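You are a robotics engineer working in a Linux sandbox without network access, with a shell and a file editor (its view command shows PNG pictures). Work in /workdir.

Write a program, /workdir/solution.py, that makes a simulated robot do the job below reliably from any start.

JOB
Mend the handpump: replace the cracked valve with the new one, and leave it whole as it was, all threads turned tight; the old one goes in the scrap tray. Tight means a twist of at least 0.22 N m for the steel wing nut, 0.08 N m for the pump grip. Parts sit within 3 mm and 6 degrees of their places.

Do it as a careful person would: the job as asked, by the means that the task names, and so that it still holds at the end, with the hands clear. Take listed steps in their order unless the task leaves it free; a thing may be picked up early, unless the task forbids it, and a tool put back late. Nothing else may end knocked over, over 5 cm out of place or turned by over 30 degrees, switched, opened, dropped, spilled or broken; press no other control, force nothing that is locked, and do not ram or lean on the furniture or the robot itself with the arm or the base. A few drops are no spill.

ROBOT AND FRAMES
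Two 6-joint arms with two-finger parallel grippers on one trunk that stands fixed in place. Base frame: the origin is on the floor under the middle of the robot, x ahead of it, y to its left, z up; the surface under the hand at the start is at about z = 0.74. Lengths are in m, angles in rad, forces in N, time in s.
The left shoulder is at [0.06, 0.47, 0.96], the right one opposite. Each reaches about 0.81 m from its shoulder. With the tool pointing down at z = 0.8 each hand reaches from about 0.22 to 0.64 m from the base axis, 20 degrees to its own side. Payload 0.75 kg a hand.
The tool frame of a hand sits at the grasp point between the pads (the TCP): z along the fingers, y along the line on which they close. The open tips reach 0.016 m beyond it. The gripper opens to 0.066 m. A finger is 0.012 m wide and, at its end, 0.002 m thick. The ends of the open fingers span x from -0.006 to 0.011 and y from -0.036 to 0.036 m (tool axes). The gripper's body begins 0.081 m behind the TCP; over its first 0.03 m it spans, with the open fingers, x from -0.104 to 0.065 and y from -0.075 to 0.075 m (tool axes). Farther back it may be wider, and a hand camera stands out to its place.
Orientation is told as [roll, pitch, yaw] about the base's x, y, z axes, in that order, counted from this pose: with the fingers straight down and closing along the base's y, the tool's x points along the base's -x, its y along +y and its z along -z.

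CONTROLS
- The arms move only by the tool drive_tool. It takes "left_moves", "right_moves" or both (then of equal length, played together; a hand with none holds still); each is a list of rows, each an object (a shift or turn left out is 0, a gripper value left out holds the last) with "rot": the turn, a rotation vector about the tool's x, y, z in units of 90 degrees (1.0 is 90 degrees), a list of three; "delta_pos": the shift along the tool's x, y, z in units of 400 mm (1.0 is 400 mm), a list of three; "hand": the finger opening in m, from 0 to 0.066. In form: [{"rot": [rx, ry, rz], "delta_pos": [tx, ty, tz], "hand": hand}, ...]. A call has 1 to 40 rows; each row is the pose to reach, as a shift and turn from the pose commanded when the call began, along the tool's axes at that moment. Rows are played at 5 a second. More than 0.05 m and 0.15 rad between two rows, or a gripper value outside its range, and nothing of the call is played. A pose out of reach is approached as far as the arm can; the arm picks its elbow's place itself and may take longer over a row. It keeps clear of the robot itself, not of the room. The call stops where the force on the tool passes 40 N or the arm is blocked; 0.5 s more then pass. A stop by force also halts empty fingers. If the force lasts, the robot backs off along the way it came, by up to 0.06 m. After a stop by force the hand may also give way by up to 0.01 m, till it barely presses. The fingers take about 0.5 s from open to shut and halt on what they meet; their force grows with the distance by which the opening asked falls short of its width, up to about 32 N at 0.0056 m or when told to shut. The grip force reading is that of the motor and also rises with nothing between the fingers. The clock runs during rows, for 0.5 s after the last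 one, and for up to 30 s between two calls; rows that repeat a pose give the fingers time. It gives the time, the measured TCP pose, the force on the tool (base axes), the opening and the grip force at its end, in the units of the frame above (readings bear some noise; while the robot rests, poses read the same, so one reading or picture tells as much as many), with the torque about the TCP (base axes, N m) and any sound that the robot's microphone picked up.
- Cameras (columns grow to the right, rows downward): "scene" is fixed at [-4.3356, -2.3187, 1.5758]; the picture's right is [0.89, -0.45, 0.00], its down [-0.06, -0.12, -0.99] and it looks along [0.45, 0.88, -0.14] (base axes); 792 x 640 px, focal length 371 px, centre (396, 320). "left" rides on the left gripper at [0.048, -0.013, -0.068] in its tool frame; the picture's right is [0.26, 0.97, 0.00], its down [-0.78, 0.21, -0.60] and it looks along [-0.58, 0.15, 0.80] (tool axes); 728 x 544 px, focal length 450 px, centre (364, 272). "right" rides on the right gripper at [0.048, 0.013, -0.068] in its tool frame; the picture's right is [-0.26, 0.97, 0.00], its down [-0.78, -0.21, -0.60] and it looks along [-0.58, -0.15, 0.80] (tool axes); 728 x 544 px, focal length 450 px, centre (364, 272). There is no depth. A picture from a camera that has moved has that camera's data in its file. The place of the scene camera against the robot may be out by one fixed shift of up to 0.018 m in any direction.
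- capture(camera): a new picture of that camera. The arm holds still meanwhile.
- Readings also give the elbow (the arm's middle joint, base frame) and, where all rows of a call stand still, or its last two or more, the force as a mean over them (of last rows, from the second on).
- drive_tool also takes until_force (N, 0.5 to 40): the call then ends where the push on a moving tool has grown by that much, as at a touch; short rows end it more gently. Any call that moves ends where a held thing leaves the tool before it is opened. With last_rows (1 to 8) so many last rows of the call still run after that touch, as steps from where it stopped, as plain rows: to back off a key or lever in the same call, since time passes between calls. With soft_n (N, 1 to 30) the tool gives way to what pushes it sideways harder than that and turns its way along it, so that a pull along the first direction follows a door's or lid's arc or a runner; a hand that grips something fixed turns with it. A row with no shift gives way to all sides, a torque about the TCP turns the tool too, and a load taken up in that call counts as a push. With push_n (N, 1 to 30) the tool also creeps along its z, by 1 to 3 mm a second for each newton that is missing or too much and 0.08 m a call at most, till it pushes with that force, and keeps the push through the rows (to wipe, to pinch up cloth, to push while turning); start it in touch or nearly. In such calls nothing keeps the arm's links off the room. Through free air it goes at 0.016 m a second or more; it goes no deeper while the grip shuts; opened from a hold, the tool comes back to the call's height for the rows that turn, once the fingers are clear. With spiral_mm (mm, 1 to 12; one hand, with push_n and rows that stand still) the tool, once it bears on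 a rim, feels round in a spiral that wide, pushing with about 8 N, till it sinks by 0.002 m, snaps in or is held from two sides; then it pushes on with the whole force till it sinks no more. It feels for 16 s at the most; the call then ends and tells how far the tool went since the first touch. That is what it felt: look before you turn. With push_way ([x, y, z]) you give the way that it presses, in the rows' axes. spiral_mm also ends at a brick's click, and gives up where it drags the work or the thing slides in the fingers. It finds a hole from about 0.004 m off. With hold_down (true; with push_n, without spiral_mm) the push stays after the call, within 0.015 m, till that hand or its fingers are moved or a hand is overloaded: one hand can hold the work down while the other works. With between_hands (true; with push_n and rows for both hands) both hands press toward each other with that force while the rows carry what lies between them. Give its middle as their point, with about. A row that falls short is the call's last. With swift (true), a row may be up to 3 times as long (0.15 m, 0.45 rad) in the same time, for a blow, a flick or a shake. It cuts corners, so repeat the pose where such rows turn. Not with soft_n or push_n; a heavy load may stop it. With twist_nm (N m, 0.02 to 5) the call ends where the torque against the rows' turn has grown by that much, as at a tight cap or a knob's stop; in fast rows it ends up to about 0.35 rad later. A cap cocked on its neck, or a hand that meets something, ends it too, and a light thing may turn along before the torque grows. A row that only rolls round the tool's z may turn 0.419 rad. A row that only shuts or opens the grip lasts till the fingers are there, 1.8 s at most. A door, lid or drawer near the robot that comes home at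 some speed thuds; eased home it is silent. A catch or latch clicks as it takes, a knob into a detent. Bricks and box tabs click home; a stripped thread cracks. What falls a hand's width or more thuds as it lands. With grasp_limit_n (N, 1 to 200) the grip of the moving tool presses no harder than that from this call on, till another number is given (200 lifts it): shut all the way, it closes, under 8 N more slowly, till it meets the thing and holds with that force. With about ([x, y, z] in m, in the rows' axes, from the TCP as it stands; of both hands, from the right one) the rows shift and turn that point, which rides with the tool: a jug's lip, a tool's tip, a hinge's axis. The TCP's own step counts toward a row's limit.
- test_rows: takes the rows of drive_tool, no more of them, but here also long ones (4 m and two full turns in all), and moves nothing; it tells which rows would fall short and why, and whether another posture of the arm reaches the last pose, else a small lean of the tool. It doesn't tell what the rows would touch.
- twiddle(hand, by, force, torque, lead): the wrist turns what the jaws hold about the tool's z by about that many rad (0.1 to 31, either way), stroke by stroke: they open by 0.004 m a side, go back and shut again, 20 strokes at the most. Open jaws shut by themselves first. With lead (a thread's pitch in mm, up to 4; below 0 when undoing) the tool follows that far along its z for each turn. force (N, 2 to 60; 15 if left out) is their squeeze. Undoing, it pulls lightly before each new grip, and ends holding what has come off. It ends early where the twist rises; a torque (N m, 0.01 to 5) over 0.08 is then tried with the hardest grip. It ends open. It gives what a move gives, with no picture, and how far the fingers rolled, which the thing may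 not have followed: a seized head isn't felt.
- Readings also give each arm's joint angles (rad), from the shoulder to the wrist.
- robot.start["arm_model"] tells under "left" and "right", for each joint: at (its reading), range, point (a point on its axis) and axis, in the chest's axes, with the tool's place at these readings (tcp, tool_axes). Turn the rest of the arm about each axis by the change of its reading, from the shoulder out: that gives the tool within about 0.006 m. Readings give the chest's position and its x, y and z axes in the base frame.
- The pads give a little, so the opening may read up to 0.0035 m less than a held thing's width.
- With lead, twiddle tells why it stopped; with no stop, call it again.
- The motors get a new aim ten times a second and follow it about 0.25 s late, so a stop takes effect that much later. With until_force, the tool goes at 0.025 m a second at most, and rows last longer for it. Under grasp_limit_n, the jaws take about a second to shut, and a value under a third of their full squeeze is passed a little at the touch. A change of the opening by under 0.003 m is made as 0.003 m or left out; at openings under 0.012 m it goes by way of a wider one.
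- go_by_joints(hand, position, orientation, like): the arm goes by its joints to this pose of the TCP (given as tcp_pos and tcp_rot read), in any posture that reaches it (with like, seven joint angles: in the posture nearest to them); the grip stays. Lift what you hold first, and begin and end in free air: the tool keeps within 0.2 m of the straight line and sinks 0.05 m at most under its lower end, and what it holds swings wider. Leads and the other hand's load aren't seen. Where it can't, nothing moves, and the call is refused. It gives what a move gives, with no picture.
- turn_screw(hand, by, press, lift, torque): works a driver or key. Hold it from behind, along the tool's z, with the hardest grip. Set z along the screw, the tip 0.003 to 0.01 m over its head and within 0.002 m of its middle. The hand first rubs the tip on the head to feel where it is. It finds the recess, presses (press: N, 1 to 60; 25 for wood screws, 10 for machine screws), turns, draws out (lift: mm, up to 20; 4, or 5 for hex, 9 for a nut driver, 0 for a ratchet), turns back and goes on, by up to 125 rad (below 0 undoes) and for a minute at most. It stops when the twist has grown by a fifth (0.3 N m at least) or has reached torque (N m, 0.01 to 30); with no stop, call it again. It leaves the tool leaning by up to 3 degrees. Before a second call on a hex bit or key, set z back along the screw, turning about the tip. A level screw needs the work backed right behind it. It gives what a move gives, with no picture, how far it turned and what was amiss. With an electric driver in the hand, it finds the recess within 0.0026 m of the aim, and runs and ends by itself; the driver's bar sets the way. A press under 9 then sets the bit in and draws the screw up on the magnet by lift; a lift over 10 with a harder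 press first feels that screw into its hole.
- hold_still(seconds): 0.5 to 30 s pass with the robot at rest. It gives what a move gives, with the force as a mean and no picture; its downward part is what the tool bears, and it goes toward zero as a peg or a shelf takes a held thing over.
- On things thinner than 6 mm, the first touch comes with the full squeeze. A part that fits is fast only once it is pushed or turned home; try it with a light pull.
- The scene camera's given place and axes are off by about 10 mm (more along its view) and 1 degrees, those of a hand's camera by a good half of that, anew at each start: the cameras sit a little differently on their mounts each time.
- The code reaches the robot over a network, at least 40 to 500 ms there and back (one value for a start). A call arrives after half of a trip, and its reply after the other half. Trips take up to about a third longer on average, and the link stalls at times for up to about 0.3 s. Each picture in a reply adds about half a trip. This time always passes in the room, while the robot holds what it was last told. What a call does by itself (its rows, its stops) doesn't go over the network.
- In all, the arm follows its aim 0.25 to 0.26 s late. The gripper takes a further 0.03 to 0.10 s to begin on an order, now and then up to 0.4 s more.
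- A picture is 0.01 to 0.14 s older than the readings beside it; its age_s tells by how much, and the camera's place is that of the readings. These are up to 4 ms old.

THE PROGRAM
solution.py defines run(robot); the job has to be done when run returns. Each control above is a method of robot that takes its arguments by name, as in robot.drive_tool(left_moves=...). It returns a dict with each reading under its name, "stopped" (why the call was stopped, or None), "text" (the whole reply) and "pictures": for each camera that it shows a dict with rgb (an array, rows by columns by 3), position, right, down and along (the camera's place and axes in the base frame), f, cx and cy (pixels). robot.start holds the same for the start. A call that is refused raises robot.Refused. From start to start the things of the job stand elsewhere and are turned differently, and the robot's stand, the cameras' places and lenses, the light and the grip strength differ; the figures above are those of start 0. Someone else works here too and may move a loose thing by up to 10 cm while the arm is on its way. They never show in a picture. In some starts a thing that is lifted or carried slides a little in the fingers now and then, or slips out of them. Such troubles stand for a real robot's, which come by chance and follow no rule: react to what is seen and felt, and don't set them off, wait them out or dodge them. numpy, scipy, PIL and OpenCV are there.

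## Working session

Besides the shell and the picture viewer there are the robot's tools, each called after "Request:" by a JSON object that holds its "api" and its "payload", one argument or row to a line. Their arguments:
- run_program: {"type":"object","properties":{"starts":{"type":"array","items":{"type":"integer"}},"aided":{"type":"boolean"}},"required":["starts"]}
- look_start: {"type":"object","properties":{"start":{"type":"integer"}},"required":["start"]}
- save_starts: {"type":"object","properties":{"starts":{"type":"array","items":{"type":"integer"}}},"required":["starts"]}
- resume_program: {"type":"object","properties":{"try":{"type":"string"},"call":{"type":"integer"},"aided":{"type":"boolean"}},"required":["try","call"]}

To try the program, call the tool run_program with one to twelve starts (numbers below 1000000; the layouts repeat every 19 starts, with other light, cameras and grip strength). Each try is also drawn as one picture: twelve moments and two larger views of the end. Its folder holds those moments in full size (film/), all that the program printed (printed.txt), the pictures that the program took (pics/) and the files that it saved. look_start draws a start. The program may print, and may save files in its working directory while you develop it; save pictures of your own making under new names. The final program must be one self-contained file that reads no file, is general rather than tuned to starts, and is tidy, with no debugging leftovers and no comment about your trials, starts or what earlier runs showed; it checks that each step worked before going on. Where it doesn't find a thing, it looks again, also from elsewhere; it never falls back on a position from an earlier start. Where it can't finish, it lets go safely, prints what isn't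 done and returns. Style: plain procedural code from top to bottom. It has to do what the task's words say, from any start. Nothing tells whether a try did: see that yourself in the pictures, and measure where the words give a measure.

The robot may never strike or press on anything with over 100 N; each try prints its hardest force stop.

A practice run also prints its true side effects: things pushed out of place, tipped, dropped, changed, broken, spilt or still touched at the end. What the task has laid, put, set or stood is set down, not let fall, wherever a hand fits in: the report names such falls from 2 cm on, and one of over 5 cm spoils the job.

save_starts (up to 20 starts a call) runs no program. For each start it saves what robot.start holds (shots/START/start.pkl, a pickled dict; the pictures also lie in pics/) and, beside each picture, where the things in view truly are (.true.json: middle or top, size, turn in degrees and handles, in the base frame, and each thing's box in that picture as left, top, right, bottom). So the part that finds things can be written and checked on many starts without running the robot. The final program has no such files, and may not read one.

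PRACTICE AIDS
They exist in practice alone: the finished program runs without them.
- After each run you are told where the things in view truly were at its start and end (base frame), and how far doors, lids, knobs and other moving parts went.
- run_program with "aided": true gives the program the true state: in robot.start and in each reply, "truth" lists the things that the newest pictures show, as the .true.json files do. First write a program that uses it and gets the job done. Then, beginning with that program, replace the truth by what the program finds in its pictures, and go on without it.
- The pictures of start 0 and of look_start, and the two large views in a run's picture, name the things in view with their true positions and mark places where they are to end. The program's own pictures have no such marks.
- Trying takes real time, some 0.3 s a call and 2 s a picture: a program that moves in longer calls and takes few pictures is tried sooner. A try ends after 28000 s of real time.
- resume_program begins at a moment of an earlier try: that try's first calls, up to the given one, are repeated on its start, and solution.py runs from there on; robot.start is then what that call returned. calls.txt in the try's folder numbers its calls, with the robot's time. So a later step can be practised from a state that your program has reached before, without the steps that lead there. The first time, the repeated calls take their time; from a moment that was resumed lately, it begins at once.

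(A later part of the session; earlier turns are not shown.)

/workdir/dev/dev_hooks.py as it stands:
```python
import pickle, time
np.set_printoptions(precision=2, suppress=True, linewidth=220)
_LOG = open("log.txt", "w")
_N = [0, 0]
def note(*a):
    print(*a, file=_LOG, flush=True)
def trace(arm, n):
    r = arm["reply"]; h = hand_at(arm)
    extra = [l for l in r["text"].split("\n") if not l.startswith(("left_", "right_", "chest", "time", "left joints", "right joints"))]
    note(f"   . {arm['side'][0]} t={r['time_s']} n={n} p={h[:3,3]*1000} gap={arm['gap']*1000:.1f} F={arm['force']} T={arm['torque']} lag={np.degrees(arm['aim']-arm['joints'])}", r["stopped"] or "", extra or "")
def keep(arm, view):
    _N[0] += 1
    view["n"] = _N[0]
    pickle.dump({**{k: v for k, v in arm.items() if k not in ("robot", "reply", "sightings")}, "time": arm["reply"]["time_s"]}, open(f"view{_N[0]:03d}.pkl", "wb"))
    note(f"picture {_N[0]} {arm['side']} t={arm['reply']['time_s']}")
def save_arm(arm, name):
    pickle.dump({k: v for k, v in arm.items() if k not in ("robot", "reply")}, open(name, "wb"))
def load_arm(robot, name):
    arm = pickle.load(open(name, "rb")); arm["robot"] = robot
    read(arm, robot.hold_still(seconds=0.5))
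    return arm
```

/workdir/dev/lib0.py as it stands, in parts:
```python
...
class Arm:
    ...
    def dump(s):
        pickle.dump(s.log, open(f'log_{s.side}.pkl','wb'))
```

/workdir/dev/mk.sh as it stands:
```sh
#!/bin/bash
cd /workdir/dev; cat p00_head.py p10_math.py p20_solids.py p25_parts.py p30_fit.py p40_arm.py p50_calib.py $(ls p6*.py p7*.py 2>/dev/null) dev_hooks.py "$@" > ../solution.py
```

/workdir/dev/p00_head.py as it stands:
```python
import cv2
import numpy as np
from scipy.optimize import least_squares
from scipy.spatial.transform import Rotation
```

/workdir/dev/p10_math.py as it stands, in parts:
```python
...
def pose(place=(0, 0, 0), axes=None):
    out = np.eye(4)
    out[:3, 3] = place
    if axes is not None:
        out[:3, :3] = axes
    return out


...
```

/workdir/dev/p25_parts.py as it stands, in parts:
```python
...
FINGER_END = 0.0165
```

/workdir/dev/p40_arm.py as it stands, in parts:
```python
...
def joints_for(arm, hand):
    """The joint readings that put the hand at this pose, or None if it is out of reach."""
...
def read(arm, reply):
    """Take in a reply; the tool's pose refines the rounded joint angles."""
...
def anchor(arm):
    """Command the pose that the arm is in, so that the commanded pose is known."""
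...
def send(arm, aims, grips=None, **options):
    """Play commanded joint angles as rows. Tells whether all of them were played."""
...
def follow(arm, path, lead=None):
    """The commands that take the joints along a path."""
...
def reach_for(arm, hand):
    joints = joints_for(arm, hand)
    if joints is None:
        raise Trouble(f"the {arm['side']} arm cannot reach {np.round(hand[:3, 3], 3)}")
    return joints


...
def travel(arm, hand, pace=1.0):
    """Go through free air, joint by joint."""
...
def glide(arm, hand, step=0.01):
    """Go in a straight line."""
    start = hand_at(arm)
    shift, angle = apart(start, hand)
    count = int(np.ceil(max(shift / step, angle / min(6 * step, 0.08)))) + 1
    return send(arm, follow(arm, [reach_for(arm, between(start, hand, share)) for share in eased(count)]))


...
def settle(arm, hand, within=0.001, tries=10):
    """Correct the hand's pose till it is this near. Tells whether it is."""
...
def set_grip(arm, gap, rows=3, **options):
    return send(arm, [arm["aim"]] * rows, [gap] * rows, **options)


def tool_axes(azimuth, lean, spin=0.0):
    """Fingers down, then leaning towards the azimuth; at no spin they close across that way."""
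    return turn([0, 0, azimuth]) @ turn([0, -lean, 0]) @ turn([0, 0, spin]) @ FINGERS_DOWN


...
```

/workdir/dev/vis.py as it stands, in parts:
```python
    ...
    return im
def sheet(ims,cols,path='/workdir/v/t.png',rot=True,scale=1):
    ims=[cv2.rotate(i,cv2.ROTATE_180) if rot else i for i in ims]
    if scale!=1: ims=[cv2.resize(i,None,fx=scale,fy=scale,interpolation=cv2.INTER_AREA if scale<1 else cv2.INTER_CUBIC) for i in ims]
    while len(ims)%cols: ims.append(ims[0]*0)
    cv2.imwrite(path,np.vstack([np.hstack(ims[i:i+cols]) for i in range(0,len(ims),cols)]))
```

View /workdir/start0/pics/000_scene.png

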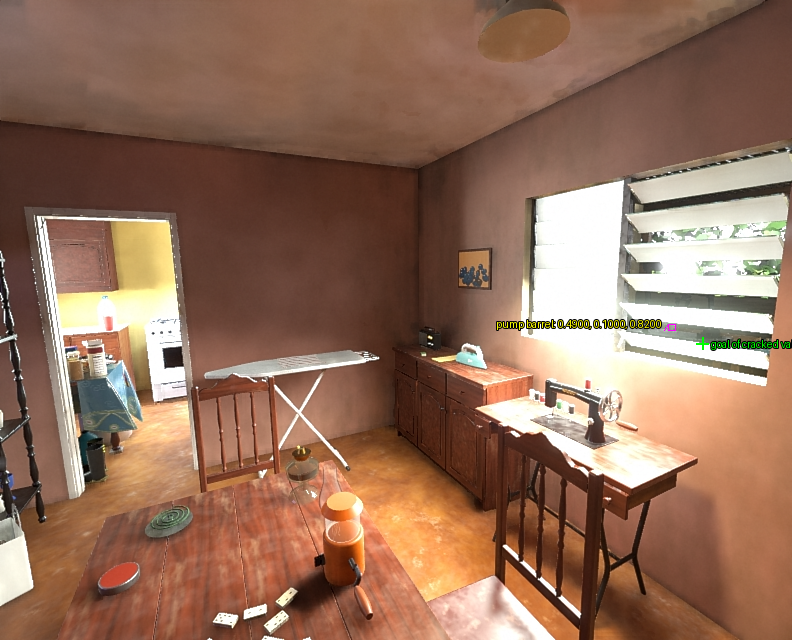

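```bash
cd /workdir; ls runs/007_start4 runs/007_start4/pics; cat runs/007_start4/calls.txt | tail -20; tail -30 runs/007_start4/log.txt | cut -c1-260; cat shots/4/pics/*left.true.json
```

```text
runs/007_start4:
L.pkl
R.pkl
calls.txt
film
film.png
log.txt
pics
printed.txt
solution.py
view001.pkl
view002.pkl
view003.pkl
view004.pkl
view005.pkl
view006.pkl
view007.pkl
view008.pkl
view009.pkl
view010.pkl
view011.pkl

runs/007_start4/pics:
000_left.json
000_left.png
000_right.json
000_right.png
000_scene.json
000_scene.png
006_left.json
006_left.png
008_left.json
008_left.png
012_left.json
012_left.png
014_left.json
014_left.png
017_left.json
017_left.png
020_left.json
020_left.png
022_left.json
022_left.png
025_left.json
025_left.png
028_left.json
028_left.png
030_left.json
030_left.png
054_left.json
054_left.png
25 49.9 s drive_tool
26 50.8 s drive_tool
27 51.7 s drive_tool
28 52.5 s drive_tool
29 53.4 s drive_tool
30 54.3 s drive_tool
31 55.3 s drive_tool
32 56.1 s drive_tool
33 57.0 s drive_tool
34 57.9 s drive_tool
35 59.5 s drive_tool
36 60.3 s drive_tool
37 61.7 s drive_tool
38 62.5 s drive_tool
39 63.4 s drive_tool
40 64.3 s drive_tool
41 65.2 s drive_tool
42 66.0 s drive_tool
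43 66.9 s drive_tool
44 67.1 s capture
picture 9 left t=42.5
sight 0.76 428 off [-0.77 -0.51  0.18] 0.17
   . l t=47.2 n=17 p=[-100.27   17.22  262.75] gap=66.0 F=[ 3.2 -2.1  0.8] T=[ 0.03 -0.01  0.02] lag=[-0.16 -1.13 -0.34 -0.05  0.2  -0.32]  
picture 10 left t=47.2
sight 0.82 582 off [-0.93  0.2  -0.02] 0.1
offsets [ 0.01  0.18 -0.07 -4.63  0.72  3.84] [ 0.01  0.3  -0.11 -1.16  0.36  0.96  0.59 -0.28 -0.14  0.02 -0.04  0.02  0.9   0.49 -0.02  1.4  -0.31  0.14]
   . l t=49.9 n=6 p=[ -0.79  58.84 259.33] gap=66.0 F=[-4.   0.5 -0.6] T=[-0.04 -0.04 -0.04] lag=[-0.57 -0.29 -1.32  0.07  0.44  0.33]  
   . l t=50.8 n=1 p=[  0.57  60.16 260.07] gap=66.0 F=[-4.2  0.8 -1.6] T=[ 0.   -0.01  0.03] lag=[-0.38 -0.6  -0.82  0.01 -0.02 -0.17]  
   . l t=51.7 n=1 p=[  2.09  60.55 259.81] gap=66.0 F=[ 4.6  0.  -0.3] T=[-0.01 -0.02  0.  ] lag=[ 0.1  -1.59 -0.04 -0.18 -0.07 -0.19]  
   . l t=52.5 n=1 p=[  1.24  61.6  259.24] gap=66.0 F=[ 5.7 -1.   1.1] T=[-0.03 -0.03  0.01] lag=[ 0.23 -1.72  0.02  0.03 -0.06 -0.2 ]  
   . l t=53.4 n=1 p=[ -0.66  60.65 259.26] gap=66.0 F=[5.5 0.2 0.5] T=[0.01 0.06 0.01] lag=[ 0.21 -1.53 -0.37  0.31  0.13 -0.23]  
   . l t=54.3 n=1 p=[ -1.59  59.97 259.11] gap=66.0 F=[-1.9 -0.6 -0.6] T=[ 0.01 -0.03  0.01] lag=[ 0.15 -0.69 -1.12  0.29  0.25 -0.27]  
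   . l t=55.3 n=1 p=[ -0.33  59.31 261.12] gap=66.0 F=[-2.8 -0.6 -0.7] T=[0.05 0.04 0.02] lag=[-0.29 -0.59 -1.03  0.26  0.19 -0.22]  
   . l t=56.1 n=1 p=[ -0.26  59.26 261.38] gap=66.0 F=[-4.6  0.4 -0.8] T=[ 0.01 -0.02  0.05] lag=[-0.36 -0.47 -1.    0.25  0.18 -0.22]  
   . l t=57.0 n=1 p=[  0.32  59.13 261.17] gap=66.0 F=[-1.  -0.2  1.4] T=[0.03 0.04 0.02] lag=[-0.41 -0.42 -0.44  0.22  0.08 -0.2 ]  
   . l t=57.9 n=1 p=[ -0.07  60.23 259.76] gap=66.0 F=[-2.4  0.1 -1.1] T=[-0.05 -0.06  0.02] lag=[-0.35 -0.54 -0.35 -0.01 -0.13  0.29]  
settle True
   . l t=59.5 n=4 p=[  0.36  60.34 231.19] gap=66.0 F=[1.1 0.2 1.5] T=[ 0.04  0.01 -0.04] lag=[ 0.37 -0.36 -0.09 -0.18 -0.16  0.43]  
   . l t=60.3 n=1 p=[  0.17  60.34 230.23] gap=66.0 F=[ 0.2 -0.1  1.9] T=[ 0.03  0.05 -0.07] lag=[ 0.43 -0.29 -0.2  -0.19  0.02  0.47]  
settle True
   . l t=61.7 n=3 p=[  0.47  60.12 220.45] gap=66.0 F=[0.5 0.4 2.2] T=[ 0.03  0.06 -0.01] lag=[ 0.36 -0.45 -0.11 -0.2  -0.09  0.44]  
   . l t=62.5 n=1 p=[  0.58  60.57 220.14] gap=66.0 F=[-0.3  0.1  0.9] T=[-0.04  0.01 -0.05] lag=[ 0.31 -0.46 -0.09  0.09 -0.04  0.2 ]  
   . l t=63.4 n=1 p=[ -0.04  59.16 219.74] gap=66.0 F=[0.1 0.5 0.9] T=[ 0.01 -0.06  0.07] lag=[ 0.3  -0.52 -0.08  0.09  0.07 -0.46]  
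   . l t=64.3 n=1 p=[ -1.17  60.2  218.36] gap=66.0 F=[4.9 0.1 0. ] T=[0.03 0.07 0.04] lag=[ 0.3  -1.3  -0.34 -0.    0.09 -0.14]  
   . l t=65.2 n=1 p=[ -1.91  60.19 218.52] gap=66.0 F=[-0.5  0.  -1.6] T=[ 0.03 -0.04 -0.02] lag=[-0.11 -1.32 -1.    0.22 -0.12  0.47]  
   . l t=66.0 n=1 p=[ -0.35  58.76 219.36] gap=66.0 F=[-0.4 -0.4 -1.5] T=[ 0.01  0.01 -0.08] lag=[-0.15 -1.32 -1.03 -0.08 -0.12  0.2 ]  
   . l t=66.9 n=1 p=[ -0.08  59.69 220.28] gap=66.0 F=[-0.7  0.2 -1.6] T=[-0.04  0.    0.06] lag=[-0.19 -1.33 -0.89 -0.2  -0.16 -0.26]  
settle True
picture 11 left t=66.9
sight 0.7 146 off [-0.64  0.1   1.1 ] 0.25
{"time_s": 0.0, "things": [{"name": "new valve", "centre": [0.296, 0.049, 0.751], "size": [0.041, 0.041, 0.023], "yaw": 68.0, "tilt": 0, "foot_top_z": [0.74, 0.763]}, {"name": "pump barrel", "centre": [0.49, 0.3, 0.82], "size": [0.058, 0.058, 0.09], "yaw": -90.0, "tilt": 0, "foot_top_z": [0.775, 0.865], "box": [161, 100, 211, 155]}, {"name": "spout head", "centre": [0.467, 0.3, 0.875], "size": [0.142, 0.114, 0.035], "yaw": -90.0, "tilt": 0, "foot_top_z": [0.858, 0.893], "box": [50, 69, 238, 188]}, {"name": "pump cover", "centre": [0.49, 0.3, 0.903], "size": [0.148, 0.068, 0.021], "yaw": -90.0, "tilt": 0, "foot_top_z": [0.893, 0.914], "box": [10, 134, 247, 245]}, {"name": "steel wing nut", "centre": [0.49, 0.36, 0.913], "size": [0.042, 0.018, 0.022], "yaw": -90.0, "tilt": 0, "foot_top_z": [0.902, 0.923], "box": [202, 206, 248, 240]}, {"name": "steel wing nut", "centre": [0.49, 0.24, 0.913], "size": [0.042, 0.018, 0.022], "yaw": -90.0, "tilt": 0, "foot_top_z": [0.902, 0.923], "box": [0, 163, 49, 177]}, {"name": "pump grip", "centre": [0.49, 0.3, 0.948], "size": [0.022, 0.09, 0.033], "yaw": -90.0, "tilt": 0, "foot_top_z": [0.932, 0.965]}]}
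```

```bash
cd /workdir; cat > /tmp/s.py <<'E'
import sys,cv2,numpy as np
fs=sys.argv[2:]; cols=int(sys.argv[1])
ims=[cv2.rotate(cv2.imread(f),cv2.ROTATE_180) for f in fs]
for i,f in zip(ims,fs): cv2.putText(i,f.split('/')[-1],(5,18),0,.6,(255,255,0),2)
while len(ims)%cols: ims.append(ims[0]*0)
im=np.vstack([np.hstack(ims[i:i+cols]) for i in range(0,len(ims),cols)])
s=min(1,1900/im.shape[1])
if s<1: im=cv2.resize(im,None,fx=s,fy=s,interpolation=cv2.INTER_AREA)
cv2.imwrite('/workdir/v/t.png',im)
E
cp /tmp/s.py dev/s.py; cd runs/007_start4/pics; python /workdir/dev/s.py 2 017_left.png 020_left.png 030_left.png 054_left.png
```

```text
(no output)
```

View /workdir/v/t.png

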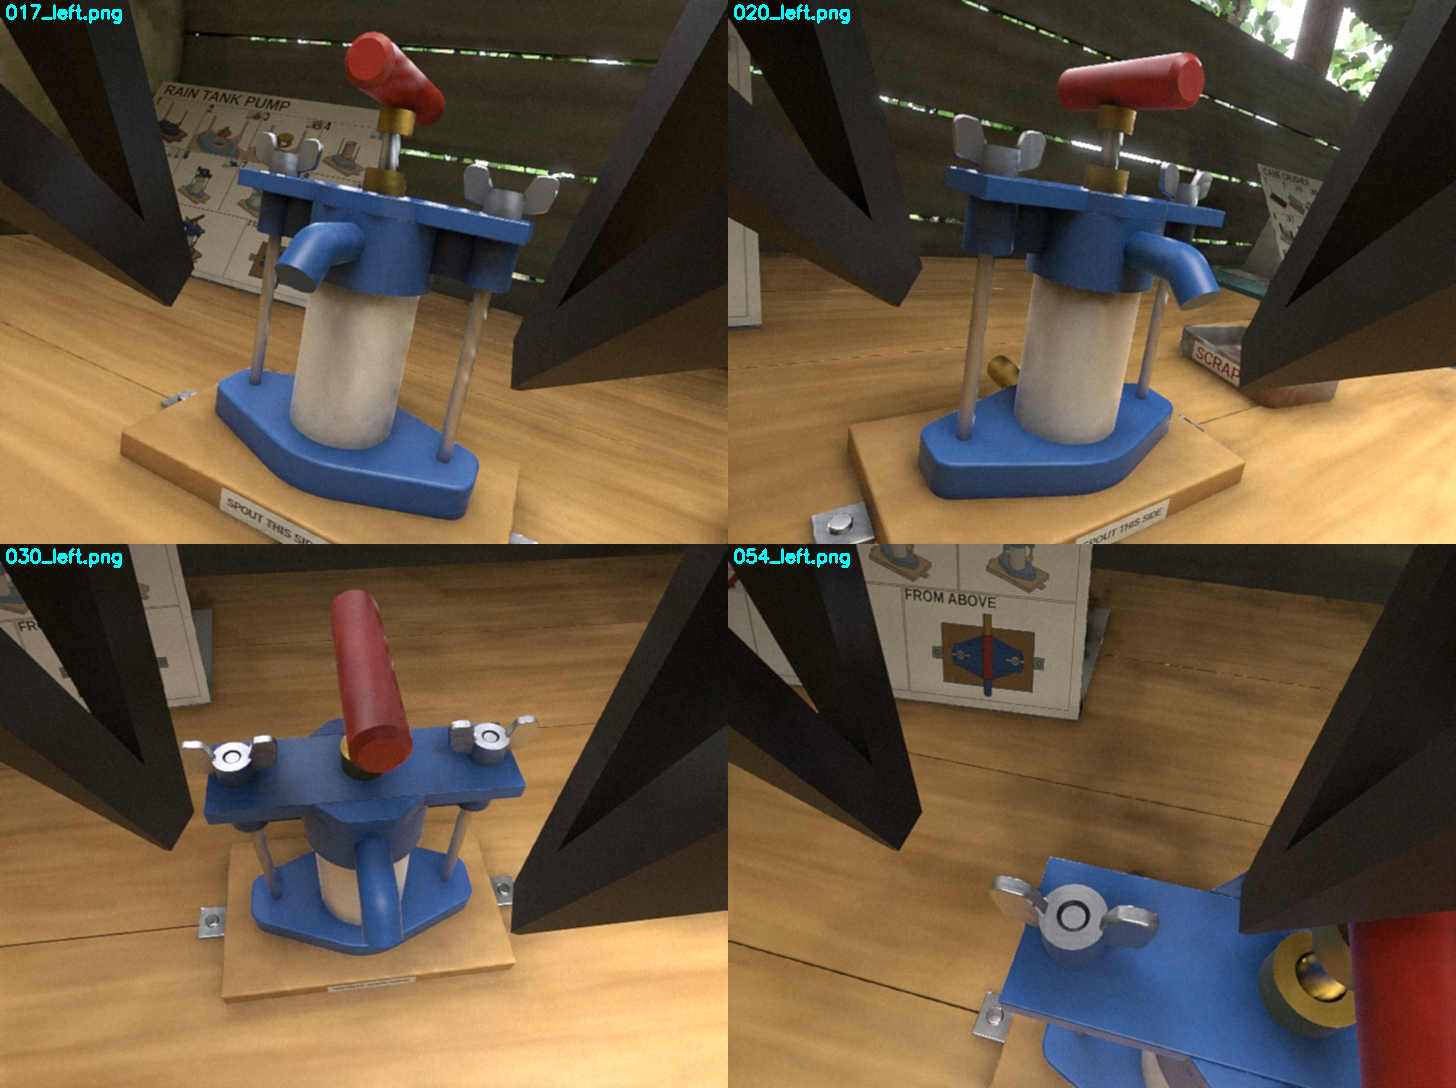

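```bash
cd /workdir/dev; cat >> dev_hooks.py <<'E'
def truth(arm, names=None, cam=None):
    r = arm["robot"].capture(camera=cam or arm["side"])
    _N[0] += 1
    pickle.dump({**{k: v for k, v in arm.items() if k not in ("robot", "reply", "sightings")}, "time": arm["reply"]["time_s"]}, open(f"view{_N[0]:03d}.pkl", "wb"))
    note(f"picture {_N[0]} (truth)")
    for t in r.get("truth", []):
        if names is None or any(n in t["name"] for n in names):
            note("      TRUTH", t["name"], t["centre"], "yaw", t["yaw"], "tilt", t["tilt"], t["foot_top_z"], t["size"])
    return r.get("truth", [])
E
cat > x2.py <<'E'
def run(robot):
    L=load_arm(robot,'/workdir/runs/007_start4/L.pkl'); anchor(L)
    glide(L,pose([0,.06,.25],tool_axes(0,0)))
    set_grip(L,.03)
    ax=tool_axes(-np.pi/2,0)
    note(joints_for(L,pose([0,.06,.25],ax)))
    travel(L,pose([0,.06,.25],ax))
    h=pose([0,.06+.003,.21],ax); glide(L,h); settle(L,h,.001)
    truth(L,['nut'])
    h=pose([0,.06+.003,.162+.004+FINGER_END],ax); glide(L,h,.006); settle(L,h,.001,3)
    truth(L,['nut'])
    set_grip(L,0.0,4)
    truth(L,['nut'])
    for k in range(1,9):
        ax=tool_axes(-np.pi/2+k*np.pi/8,0)
        glide(L,pose(np.array([0,.06,.162+.004+FINGER_END])-.003*ax[:,0],ax),.02)
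        if k%2==0: truth(L,['nut'])
E
./mk.sh x2.py
```

```text
(no output)
```

Request:
{"api": "resume_program", "payload": {
  "try": "007_start4",
  "call": 44,
  "aided": true
}}

```text
start 4: the program ran to its end; ended at 101 s after 24 calls; force stops 0; side effects: lp nut0 is still touched; picture: runs/008_start4/film.png
truly, at the start (base frame, m): new valve middle [0.296, 0.049, 0.751], turned 68.0 degrees; pump barrel middle [0.49, 0.3, 0.82], turned -90.0 degrees; spout head middle [0.467, 0.3, 0.875], turned -90.0 degrees; pump cover middle [0.49, 0.3, 0.903], turned -90.0 degrees; steel wing nut middle [0.49, 0.36, 0.913], turned -90.0 degrees; steel wing nut middle [0.49, 0.24, 0.913], turned -90.0 degrees; pump grip middle [0.49, 0.3, 0.948], turned -90.0 degrees
truly, at the end (base frame, m): new valve middle [0.296, 0.049, 0.751], turned 68.0 degrees; pump barrel middle [0.49, 0.3, 0.82], turned -90.0 degrees; spout head middle [0.467, 0.3, 0.876], turned -90.0 degrees; pump cover middle [0.49, 0.3, 0.904], turned -90.0 degrees; steel wing nut middle [0.49, 0.36, 0.913], turned 88.0 degrees; pump grip middle [0.49, 0.3, 0.948], turned -90.0 degrees; scrap tray middle [0.534, 0.034, 0.755], turned 171.0 degrees; crusher crank middle [0.539, -0.512, 0.773], turned -2.0 degrees
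```

```bash
cd /workdir/runs/008_start4; cut -c1-250 log.txt; ls pics; cd pics; python /workdir/dev/s.py 3 $(ls *left.png | tail -6)
```

```text
   . l t=70.8 n=4 p=[  0.22  59.15 249.54] gap=66.0 F=[-0.1 -0.7 -1.7] T=[ 0.03 -0.05 -0.07] lag=[-0.34 -1.74 -0.96  0.05  0.24  0.33]  
   . l t=72.3 n=3 p=[  0.45  59.54 250.82] gap=30.0 F=[ 0.1 -0.2 -1.3] T=[ 0.02  0.01 -0.03] lag=[-0.23 -1.73 -0.74 -0.05  0.01  0.32]  
[ 0.22  0.29  1.41  0.09  1.42 -1.4 ]
   . l t=77.2 n=21 p=[ -0.72  61.59 251.11] gap=30.0 F=[ 2.5 -1.8  0.4] T=[0.02 0.03 0.04] lag=[-0.19 -1.44 -0.34  0.02  0.03 -0.54]  
   . l t=79.1 n=6 p=[  0.81  63.27 211.73] gap=30.0 F=[ 0.3 -0.9  1. ] T=[0.01 0.06 0.06] lag=[-0.27 -0.37  0.04  0.25 -0.22 -0.21]  
   . l t=80.0 n=1 p=[ -0.24  63.45 209.2 ] gap=30.0 F=[0.4 0.  1.8] T=[ 0.    0.03 -0.06] lag=[-0.27 -0.3  -0.29  0.29  0.1   0.4 ]  
picture 1 (truth)
      TRUTH steel wing nut [0.49, 0.36, 0.913] yaw -90.0 tilt 0 [0.902, 0.923] [0.042, 0.018, 0.022]
      TRUTH steel wing nut [0.49, 0.24, 0.913] yaw -90.0 tilt 0 [0.902, 0.923] [0.042, 0.018, 0.022]
   . l t=82.1 n=6 p=[ -0.19  63.43 183.11] gap=30.0 F=[0.5 0.3 0.6] T=[ 0.04  0.02 -0.03] lag=[-0.26 -0.13 -0.56  0.21  0.33  0.49]  
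picture 2 (truth)
      TRUTH steel wing nut [0.49, 0.36, 0.913] yaw -90.0 tilt 0 [0.902, 0.923] [0.042, 0.018, 0.022]
      TRUTH steel wing nut [0.49, 0.24, 0.913] yaw -90.0 tilt 0 [0.902, 0.923] [0.042, 0.018, 0.022]
   . l t=84.0 n=4 p=[ -0.01  69.55 182.35] gap=10.5 F=[-1.3  1.8  6.2] T=[0.01 0.05 0.  ] lag=[ 0.41 -0.18 -0.64  0.47  0.11  0.47]  
picture 3 (truth)
      TRUTH steel wing nut [0.49, 0.36, 0.913] yaw -88.0 tilt 0 [0.902, 0.923] [0.042, 0.018, 0.022]
   . l t=86.2 n=6 p=[ -3.67  68.78 182.7 ] gap=10.5 F=[-12.7   6.3   2.3] T=[-0.21  0.02 -0.12] lag=[ 1.44  0.07 -1.73  0.6  -0.89  0.6 ]  
   . l t=88.1 n=6 p=[ -6.25  66.45 182.36] gap=10.3 F=[-21.2   7.8   6.3] T=[-0.04  0.07 -0.14] lag=[ 1.07 -0.04 -1.65  0.34 -2.03  0.61]  
picture 4 (truth)
      TRUTH steel wing nut [0.49, 0.36, 0.913] yaw -44.0 tilt 0 [0.902, 0.924] [0.042, 0.018, 0.022]
   . l t=90.2 n=6 p=[ -8.22  63.68 182.34] gap=10.3 F=[-23.8   6.4   7.3] T=[-0.32  0.08 -0.1 ] lag=[ 0.55  0.03 -1.77 -0.09 -2.34  0.6 ]  
   . l t=92.1 n=6 p=[ -8.84  60.24 182.38] gap=10.3 F=[-19.6   4.5   7.8] T=[-0.2   0.37 -0.06] lag=[ 0.08 -0.09 -1.58 -0.42 -2.53  0.59]  
picture 5 (truth)
      TRUTH steel wing nut [0.49, 0.36, 0.913] yaw -1.0 tilt 0 [0.902, 0.924] [0.042, 0.018, 0.022]
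   . l t=94.5 n=7 p=[ -8.36  56.6  182.49] gap=10.3 F=[-18.3   1.3   6. ] T=[-0.17  0.31 -0.01] lag=[-0.87 -0.18 -1.4  -0.96 -2.24  0.18]  
   . l t=96.4 n=6 p=[ -6.19  53.59 182.43] gap=10.3 F=[-13.4  -1.2   4.9] T=[-0.1   0.28 -0.02] lag=[-1.18 -0.44 -0.98 -1.2  -1.75  0.31]  
picture 6 (truth)
      TRUTH steel wing nut [0.49, 0.36, 0.913] yaw 44.0 tilt 0 [0.902, 0.924] [0.042, 0.018, 0.022]
   . l t=98.7 n=7 p=[ -3.69  51.64 182.65] gap=10.3 F=[ 0.2 -5.   0.8] T=[ 0.    0.28 -0.07] lag=[-1.39 -1.68 -0.18 -1.22 -0.66  0.44]  
   . l t=100.8 n=7 p=[ -0.56  50.9  183.14] gap=10.3 F=[ 6.7 -6.1 -4. ] T=[-0.03  0.03 -0.12] lag=[-1.41 -1.74  0.02 -1.15  0.3   0.92]  
picture 7 (truth)
      TRUTH steel wing nut [0.49, 0.36, 0.913] yaw 88.0 tilt 0 [0.903, 0.924] [0.042, 0.018, 0.022]
055_left.json
055_left.png
065_left.json
065_left.png
067_left.json
067_left.png
069_left.json
069_left.png
073_left.json
073_left.png
077_left.json
077_left.png
081_left.json
081_left.png
084_left.json
084_left.png
```

View /workdir/v/t.png

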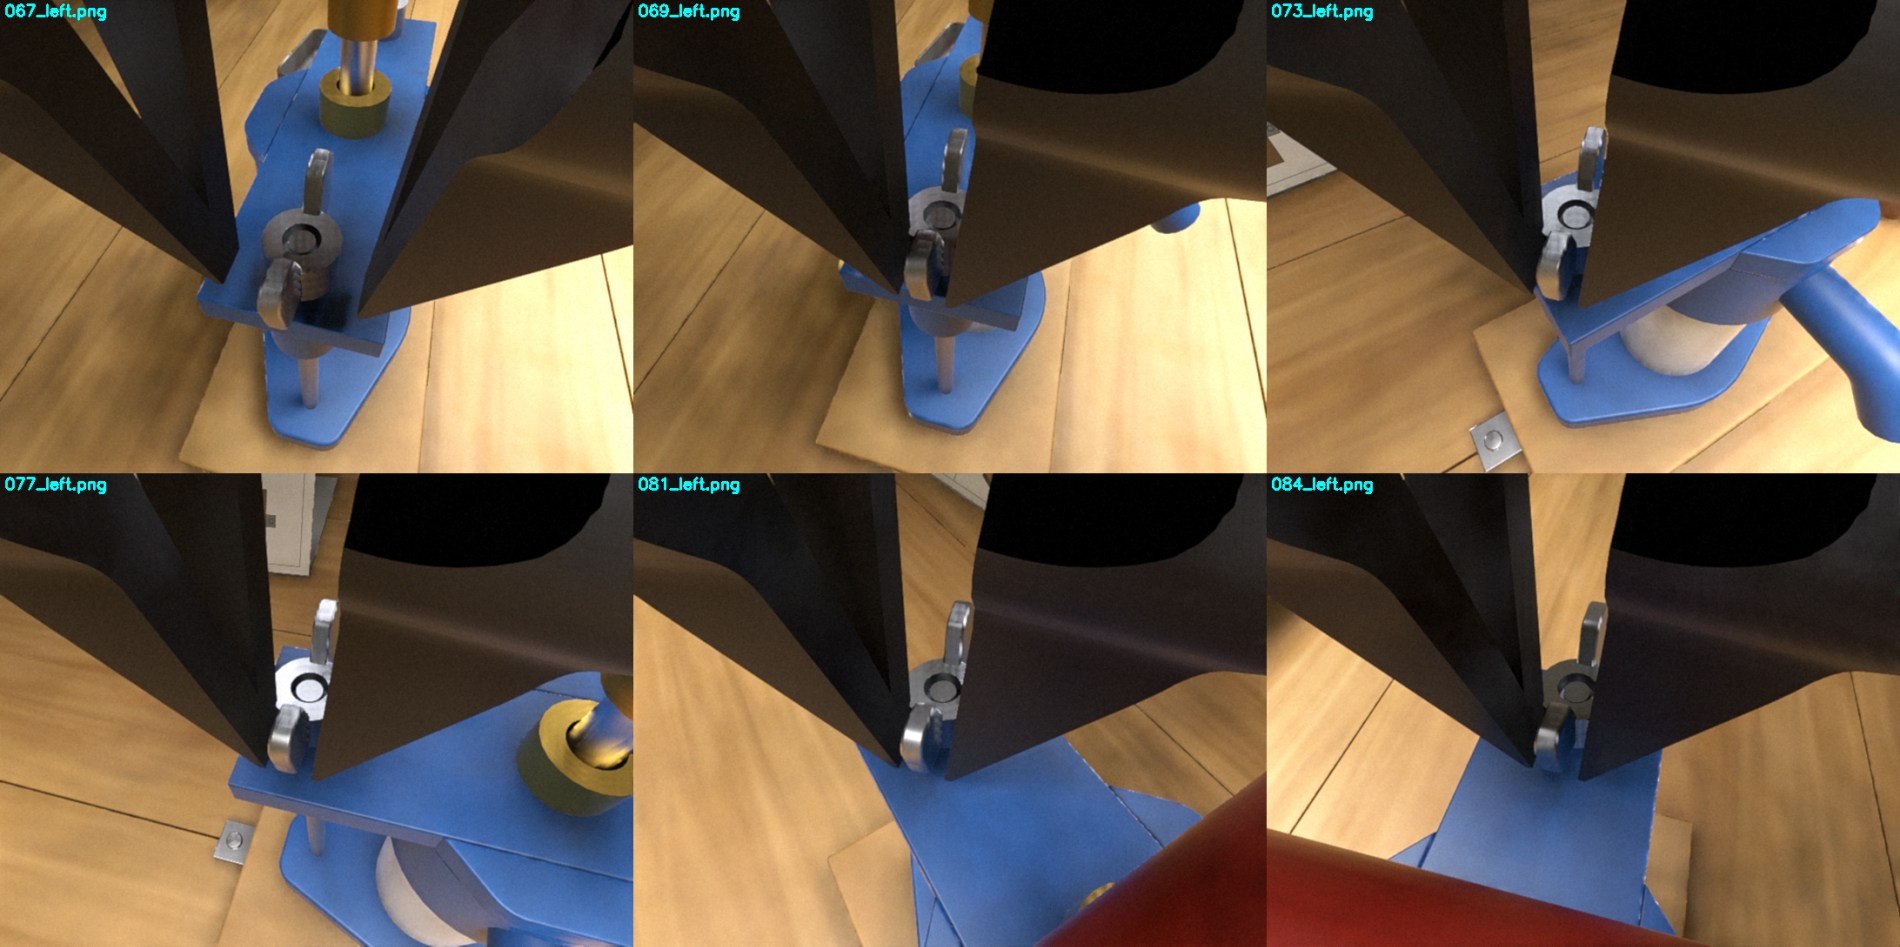

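View /workdir/runs/008_start4/film.png

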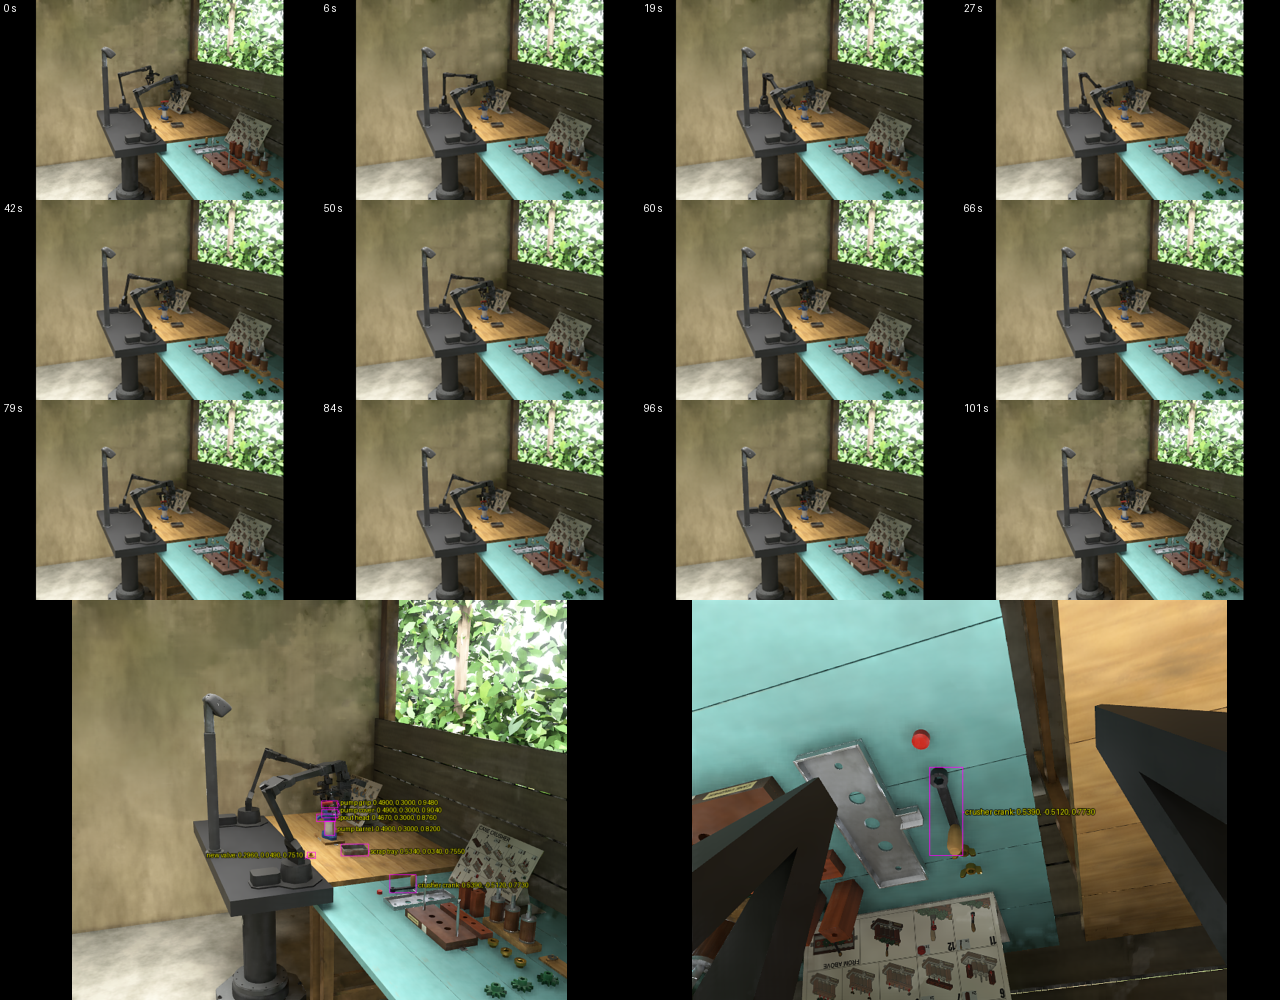

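```bash
cd /workdir/dev; cat > x2.py <<'E'
def run(robot):
    L=load_arm(robot,'/workdir/runs/007_start4/L.pkl'); anchor(L)
    glide(L,pose([0,.06,.25],tool_axes(0,0)))
    set_grip(L,.03)
    ax=tool_axes(-np.pi/2,0)
    travel(L,pose([0,.06,.25],ax))
    h=pose([0,.06-.003,.21],ax); glide(L,h); settle(L,h,.001)
    h=pose([0,.06-.003,.162+.003+FINGER_END],ax); glide(L,h,.006); settle(L,h,.001,3)
    truth(L,['nut'])
    set_grip(L,0.0,4)
    truth(L,['nut'])
    for k in range(3):
        t0=time.time()
        r=robot.twiddle(hand='left',by=-3.14 if k==0 else -6.28,force=20,lead=-1.25); read(L,r); trace(L,0); note(L['joints'],time.time()-t0)
        truth(L,['nut'])
E
./mk.sh x2.py
```

```text
(no output)
```

Request:
{"api": "resume_program", "payload": {
  "try": "007_start4",
  "call": 44,
  "aided": true
}}

```text
start 4: the program ran to its end; ended at 220 s after 26 calls; force stops 0; side effects: none; picture: runs/009_start4/film.png
truly, at the start (base frame, m): new valve middle [0.296, 0.049, 0.751], turned 68.0 degrees; pump barrel middle [0.49, 0.3, 0.82], turned -90.0 degrees; spout head middle [0.467, 0.3, 0.875], turned -90.0 degrees; pump cover middle [0.49, 0.3, 0.903], turned -90.0 degrees; steel wing nut middle [0.49, 0.36, 0.913], turned -90.0 degrees; steel wing nut middle [0.49, 0.24, 0.913], turned -90.0 degrees; pump grip middle [0.49, 0.3, 0.948], turned -90.0 degrees
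truly, at the end (base frame, m): new valve middle [0.296, 0.049, 0.751], turned 68.0 degrees; pump barrel middle [0.49, 0.3, 0.82], turned -90.0 degrees; pump plunger middle [0.491, 0.3, 0.875], turned -94.0 degrees; spout head middle [0.467, 0.3, 0.876], turned -90.0 degrees; pump cover middle [0.49, 0.3, 0.904], turned -90.0 degrees; steel wing nut middle [0.49, 0.36, 0.914], turned -40.0 degrees; pump grip middle [0.491, 0.3, 0.948], turned -94.0 degrees; scrap tray middle [0.534, 0.034, 0.755], turned 171.0 degrees; leaflet middle [0.821, 0.649, 0.873], turned -86.0 degrees; crusher crank middle [0.539, -0.512, 0.773], turned -2.0 degrees
```

```bash
cd /workdir/runs/; cd $(ls -d 0* | tail -1); pwd; cut -c1-500 log.txt; cd pics; python /workdir/dev/s.py 3 $(ls *left.png | tail -5)
```

```text
/workdir/runs/009_start4
   . l t=70.8 n=4 p=[  0.04  59.38 249.53] gap=66.0 F=[ 1.2 -1.  -2.2] T=[ 0.03 -0.04 -0.04] lag=[-0.31 -1.76 -0.94  0.04  0.14  0.31]  
   . l t=72.3 n=3 p=[  0.13  59.63 250.81] gap=30.0 F=[ 0.8 -0.5 -1.8] T=[ 0.01 -0.04  0.02] lag=[-0.23 -1.73 -0.74 -0.06 -0.08  0.32]  
   . l t=77.2 n=21 p=[  0.43  61.35 250.52] gap=30.0 F=[ 3.   0.  -0.5] T=[-0.07 -0.01  0.05] lag=[-0.16 -1.54 -0.31 -0.05  0.07 -0.32]  
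   . l t=79.1 n=6 p=[  0.46  57.94 211.6 ] gap=30.0 F=[1.1 0.2 0.7] T=[ 0.03  0.01 -0.07] lag=[ 0.37 -0.12 -0.38  0.34  0.2   0.31]  
   . l t=79.9 n=1 p=[ -1.17  56.96 208.69] gap=30.0 F=[-3.7  1.2 -0.1] T=[ 0.01 -0.05  0.01] lag=[ 0.42 -0.2  -1.03  0.08  0.29 -0.2 ]  
   . l t=80.8 n=1 p=[ -0.55  57.82 208.72] gap=30.0 F=[-5.4  0.3 -1. ] T=[-0.03  0.    0.03] lag=[ 0.45 -0.47 -0.8   0.02 -0.17 -0.15]  
   . l t=81.7 n=1 p=[  0.17  57.64 208.72] gap=30.0 F=[ 1.5  0.  -0.6] T=[0.11 0.   0.05] lag=[ 0.49 -1.45 -0.2   0.2  -0.46 -0.05]  
   . l t=82.6 n=1 p=[  0.91  56.82 208.92] gap=30.0 F=[ 1.7 -0.5  0.4] T=[ 0.05  0.03 -0.05] lag=[ 0.51 -1.65 -0.06  0.13 -0.37  0.5 ]  
   . l t=83.4 n=1 p=[  1.35  55.9  209.22] gap=30.0 F=[ 6.  -0.5 -0.1] T=[-0.01  0.04 -0.07] lag=[ 0.33 -1.81  0.08  0.05 -0.19  0.3 ]  
   . l t=84.3 n=1 p=[ -0.99  56.52 209.75] gap=30.0 F=[ 4.  -1.1  0. ] T=[ 0.01 -0.06  0.01] lag=[-0.16 -1.66 -0.17  0.37 -0.04 -0.29]  
   . l t=85.2 n=1 p=[ -1.04  56.52 209.75] gap=30.0 F=[-0.9  0.  -0.7] T=[0.07 0.01 0.03] lag=[-0.28 -0.82 -0.81  0.48 -0.   -0.43]  
   . l t=86.3 n=1 p=[ -0.7   55.32 209.81] gap=30.0 F=[-2.  -0.5 -1.1] T=[0.04 0.01 0.03] lag=[-0.31 -0.72 -0.98  0.05  0.21 -0.22]  
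   . l t=87.2 n=1 p=[ -0.46  56.38 211.23] gap=30.0 F=[-3.6  0.5 -0.9] T=[-0.04 -0.05 -0.01] lag=[-0.35 -0.63 -0.87 -0.17 -0.02  0.35]  
   . l t=88.1 n=1 p=[  0.87  57.4  211.26] gap=30.0 F=[-1.5  0.1 -0.4] T=[-0.03 -0.04 -0.09] lag=[-0.35 -0.53 -0.37  0.07  0.    0.05]  
   . l t=89.9 n=6 p=[ -0.2   57.58 181.77] gap=30.0 F=[ 0.  -0.6  1.4] T=[0.05 0.06 0.04] lag=[-0.33 -0.16 -0.58  0.43  0.35 -0.36]  
picture 1 (truth)
      TRUTH steel wing nut [0.49, 0.36, 0.913] yaw -90.0 tilt 0 [0.902, 0.923] [0.042, 0.018, 0.022]
      TRUTH steel wing nut [0.49, 0.24, 0.913] yaw -90.0 tilt 0 [0.902, 0.923] [0.042, 0.018, 0.022]
   . l t=92.0 n=4 p=[ -0.36  57.59 181.43] gap=16.3 F=[-0.7 -0.4  2.9] T=[ 0.07 -0.05  0.02] lag=[-0.15 -0.16 -0.65 -0.02  0.4   0.04]  
picture 2 (truth)
      TRUTH steel wing nut [0.49, 0.36, 0.913] yaw -90.0 tilt 0 [0.902, 0.923] [0.042, 0.018, 0.022]
      TRUTH steel wing nut [0.49, 0.24, 0.913] yaw -90.0 tilt 0 [0.902, 0.923] [0.042, 0.018, 0.022]
   . l t=103.3 n=0 p=[  0.4   62.1  181.77] gap=27.4 F=[ 1.3 -0.2  0.5] T=[0.02 0.05 0.04] lag=[   0.5    -0.3    -0.36   -0.14   -0.1  -178.79]  ['fingers rolled: -3.142', 'strokes: 2']
[0.21 0.35 1.56 0.09 1.22 1.72] 20.471763610839844
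picture 3 (truth)
      TRUTH steel wing nut [0.49, 0.36, 0.913] yaw 83.0 tilt 0 [0.903, 0.924] [0.042, 0.018, 0.022]
   . l t=151.6 n=0 p=[ -1.18  60.74 183.82] gap=65.8 F=[-1.   0.1 -1.2] T=[ 0.04 -0.04  0.01] lag=[   0.07   -0.12   -0.23    0.35   -0.67 -178.1 ]  ['fingers rolled: -6.283', 'strokes: 3']
[0.22 0.34 1.56 0.08 1.23 1.71] 81.86345291137695
picture 4 (truth)
      TRUTH steel wing nut [0.49, 0.36, 0.914] yaw -94.0 tilt 0 [0.903, 0.925] [0.042, 0.018, 0.022]
   . l t=219.6 n=0 p=[  0.01  58.29 187.73] gap=65.5 F=[-2.7  0.4 -0.7] T=[-0.01 -0.07 -0.04] lag=[  -0.26   -0.11    0.54    0.49   -1.32 -211.97]  ['fingers rolled: -2.356', 'strokes: 3']
[0.22 0.34 1.55 0.08 1.24 2.3 ] 86.82016348838806
picture 5 (truth)
      TRUTH steel wing nut [0.49, 0.36, 0.914] yaw -40.0 tilt 0 [0.903, 0.925] [0.042, 0.018, 0.022]
```

View /workdir/v/t.png

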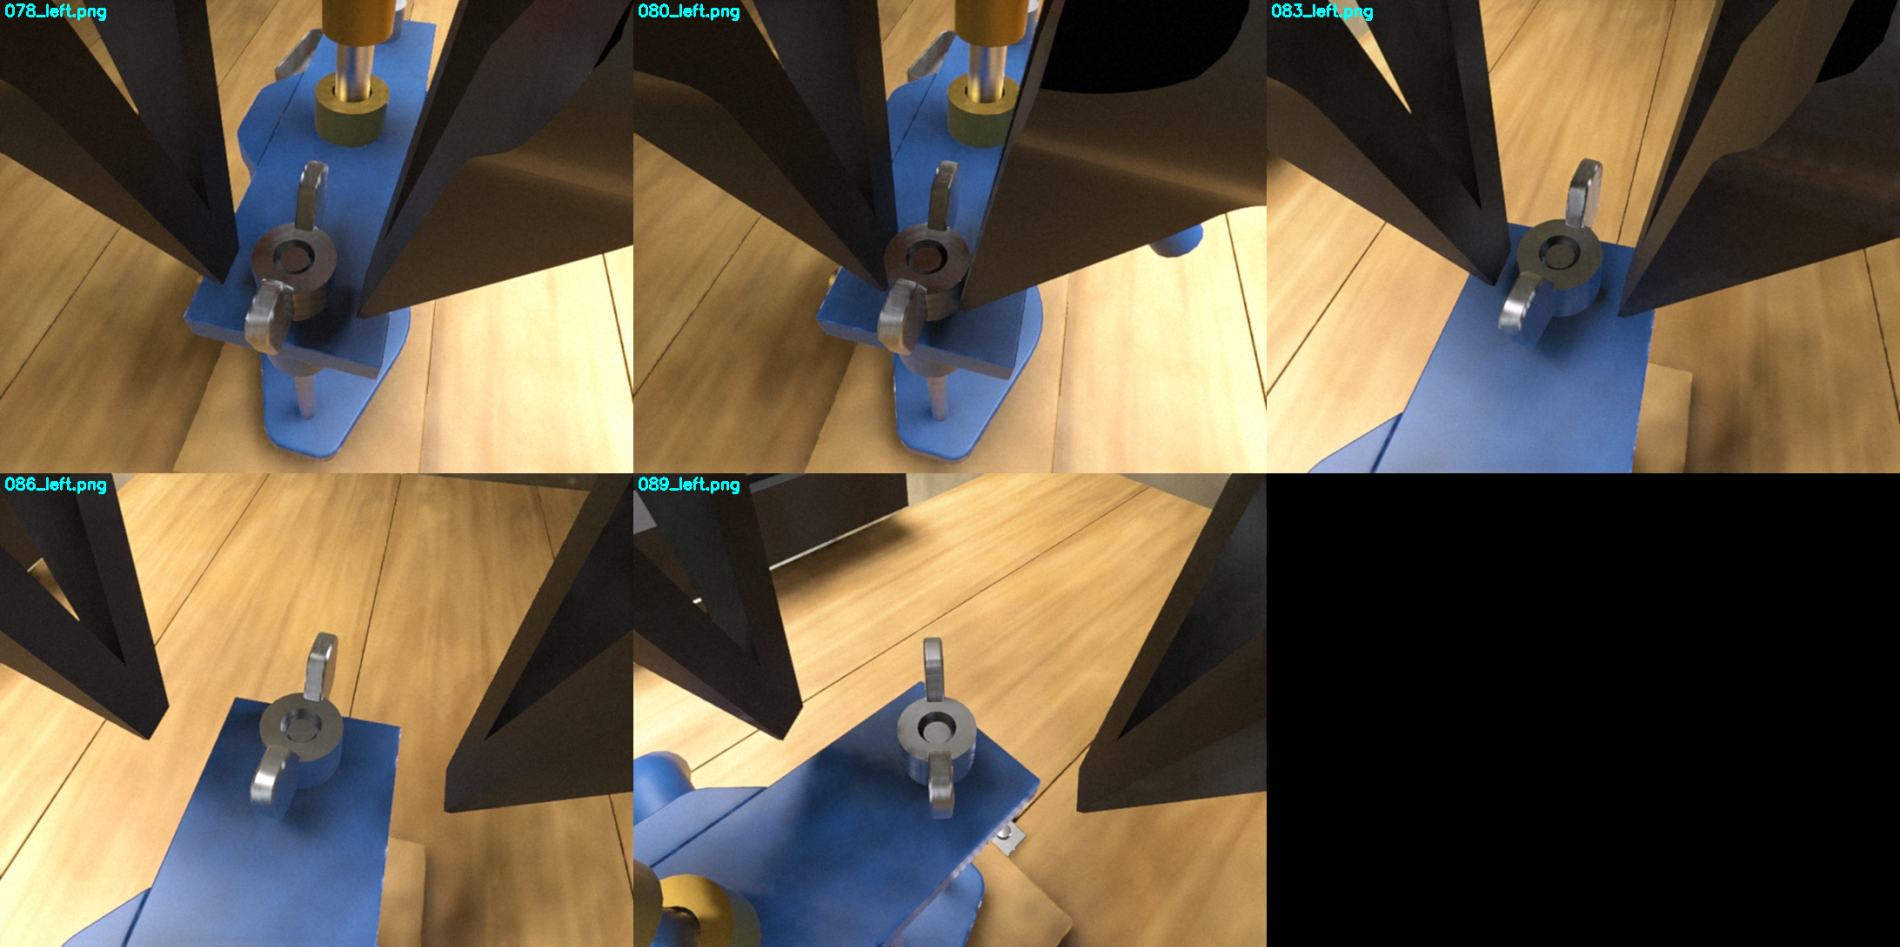

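```bash
cd /workdir/dev; cat > x2.py <<'E'
TIP=np.array([.003,0,FINGER_END])
def at_tip(place,axes): return pose(np.asarray(place)-axes@TIP,axes)
def run(robot):
    L=load_arm(robot,'/workdir/runs/007_start4/L.pkl'); anchor(L)
    glide(L,pose([0,.06,.23],tool_axes(0,0)))
    set_grip(L,.03,1)
    ax=tool_axes(-np.pi/2,0)
    travel(L,at_tip([0,.06,.2],ax),1.5)
    glide(L,at_tip([0,.06,.165],ax),.008)
    set_grip(L,0.0,2)
    path=[reach_for(L,at_tip([0,.06,.165],tool_axes(-np.pi/2+a,0))) for a in np.linspace(0,np.pi/2,13)[1:]]
    send(L,follow(L,path))
    set_grip(L,.03,2)
    glide(L,at_tip([0,.06,.2],tool_axes(0,0)))
    truth(L,['nut'])
    # wings now along x; the tip starts on +y
    set_grip(L,0,1)
    ax=tool_axes(0,0)
    a0=np.pi/2; z=.162+.014+.0003; r=.016
    glide(L,at_tip([r*np.cos(a0),.06+r*np.sin(a0),.195],ax))
    glide(L,at_tip([r*np.cos(a0),.06+r*np.sin(a0),z],ax))
    for n in (3,2,1,1,.5,.5,.5,.5,.5,.5,.5):
        path=[]
        for k in range(int(12*n)):
            a0+=np.pi/6; z+=.00125/12
            path.append(reach_for(L,at_tip([r*np.cos(a0),.06+r*np.sin(a0),z],ax)))
        send(L,follow(L,path))
        t=truth(L,['nut']); note('turns',(a0-np.pi/2)/2/np.pi)
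    set_grip(L,.05,1)
    glide(L,at_tip([0,.06,.215],ax))
    truth(L,['nut'])
    save_arm(L,'L.pkl')
E
./mk.sh x2.py
```

```text
(no output)
```

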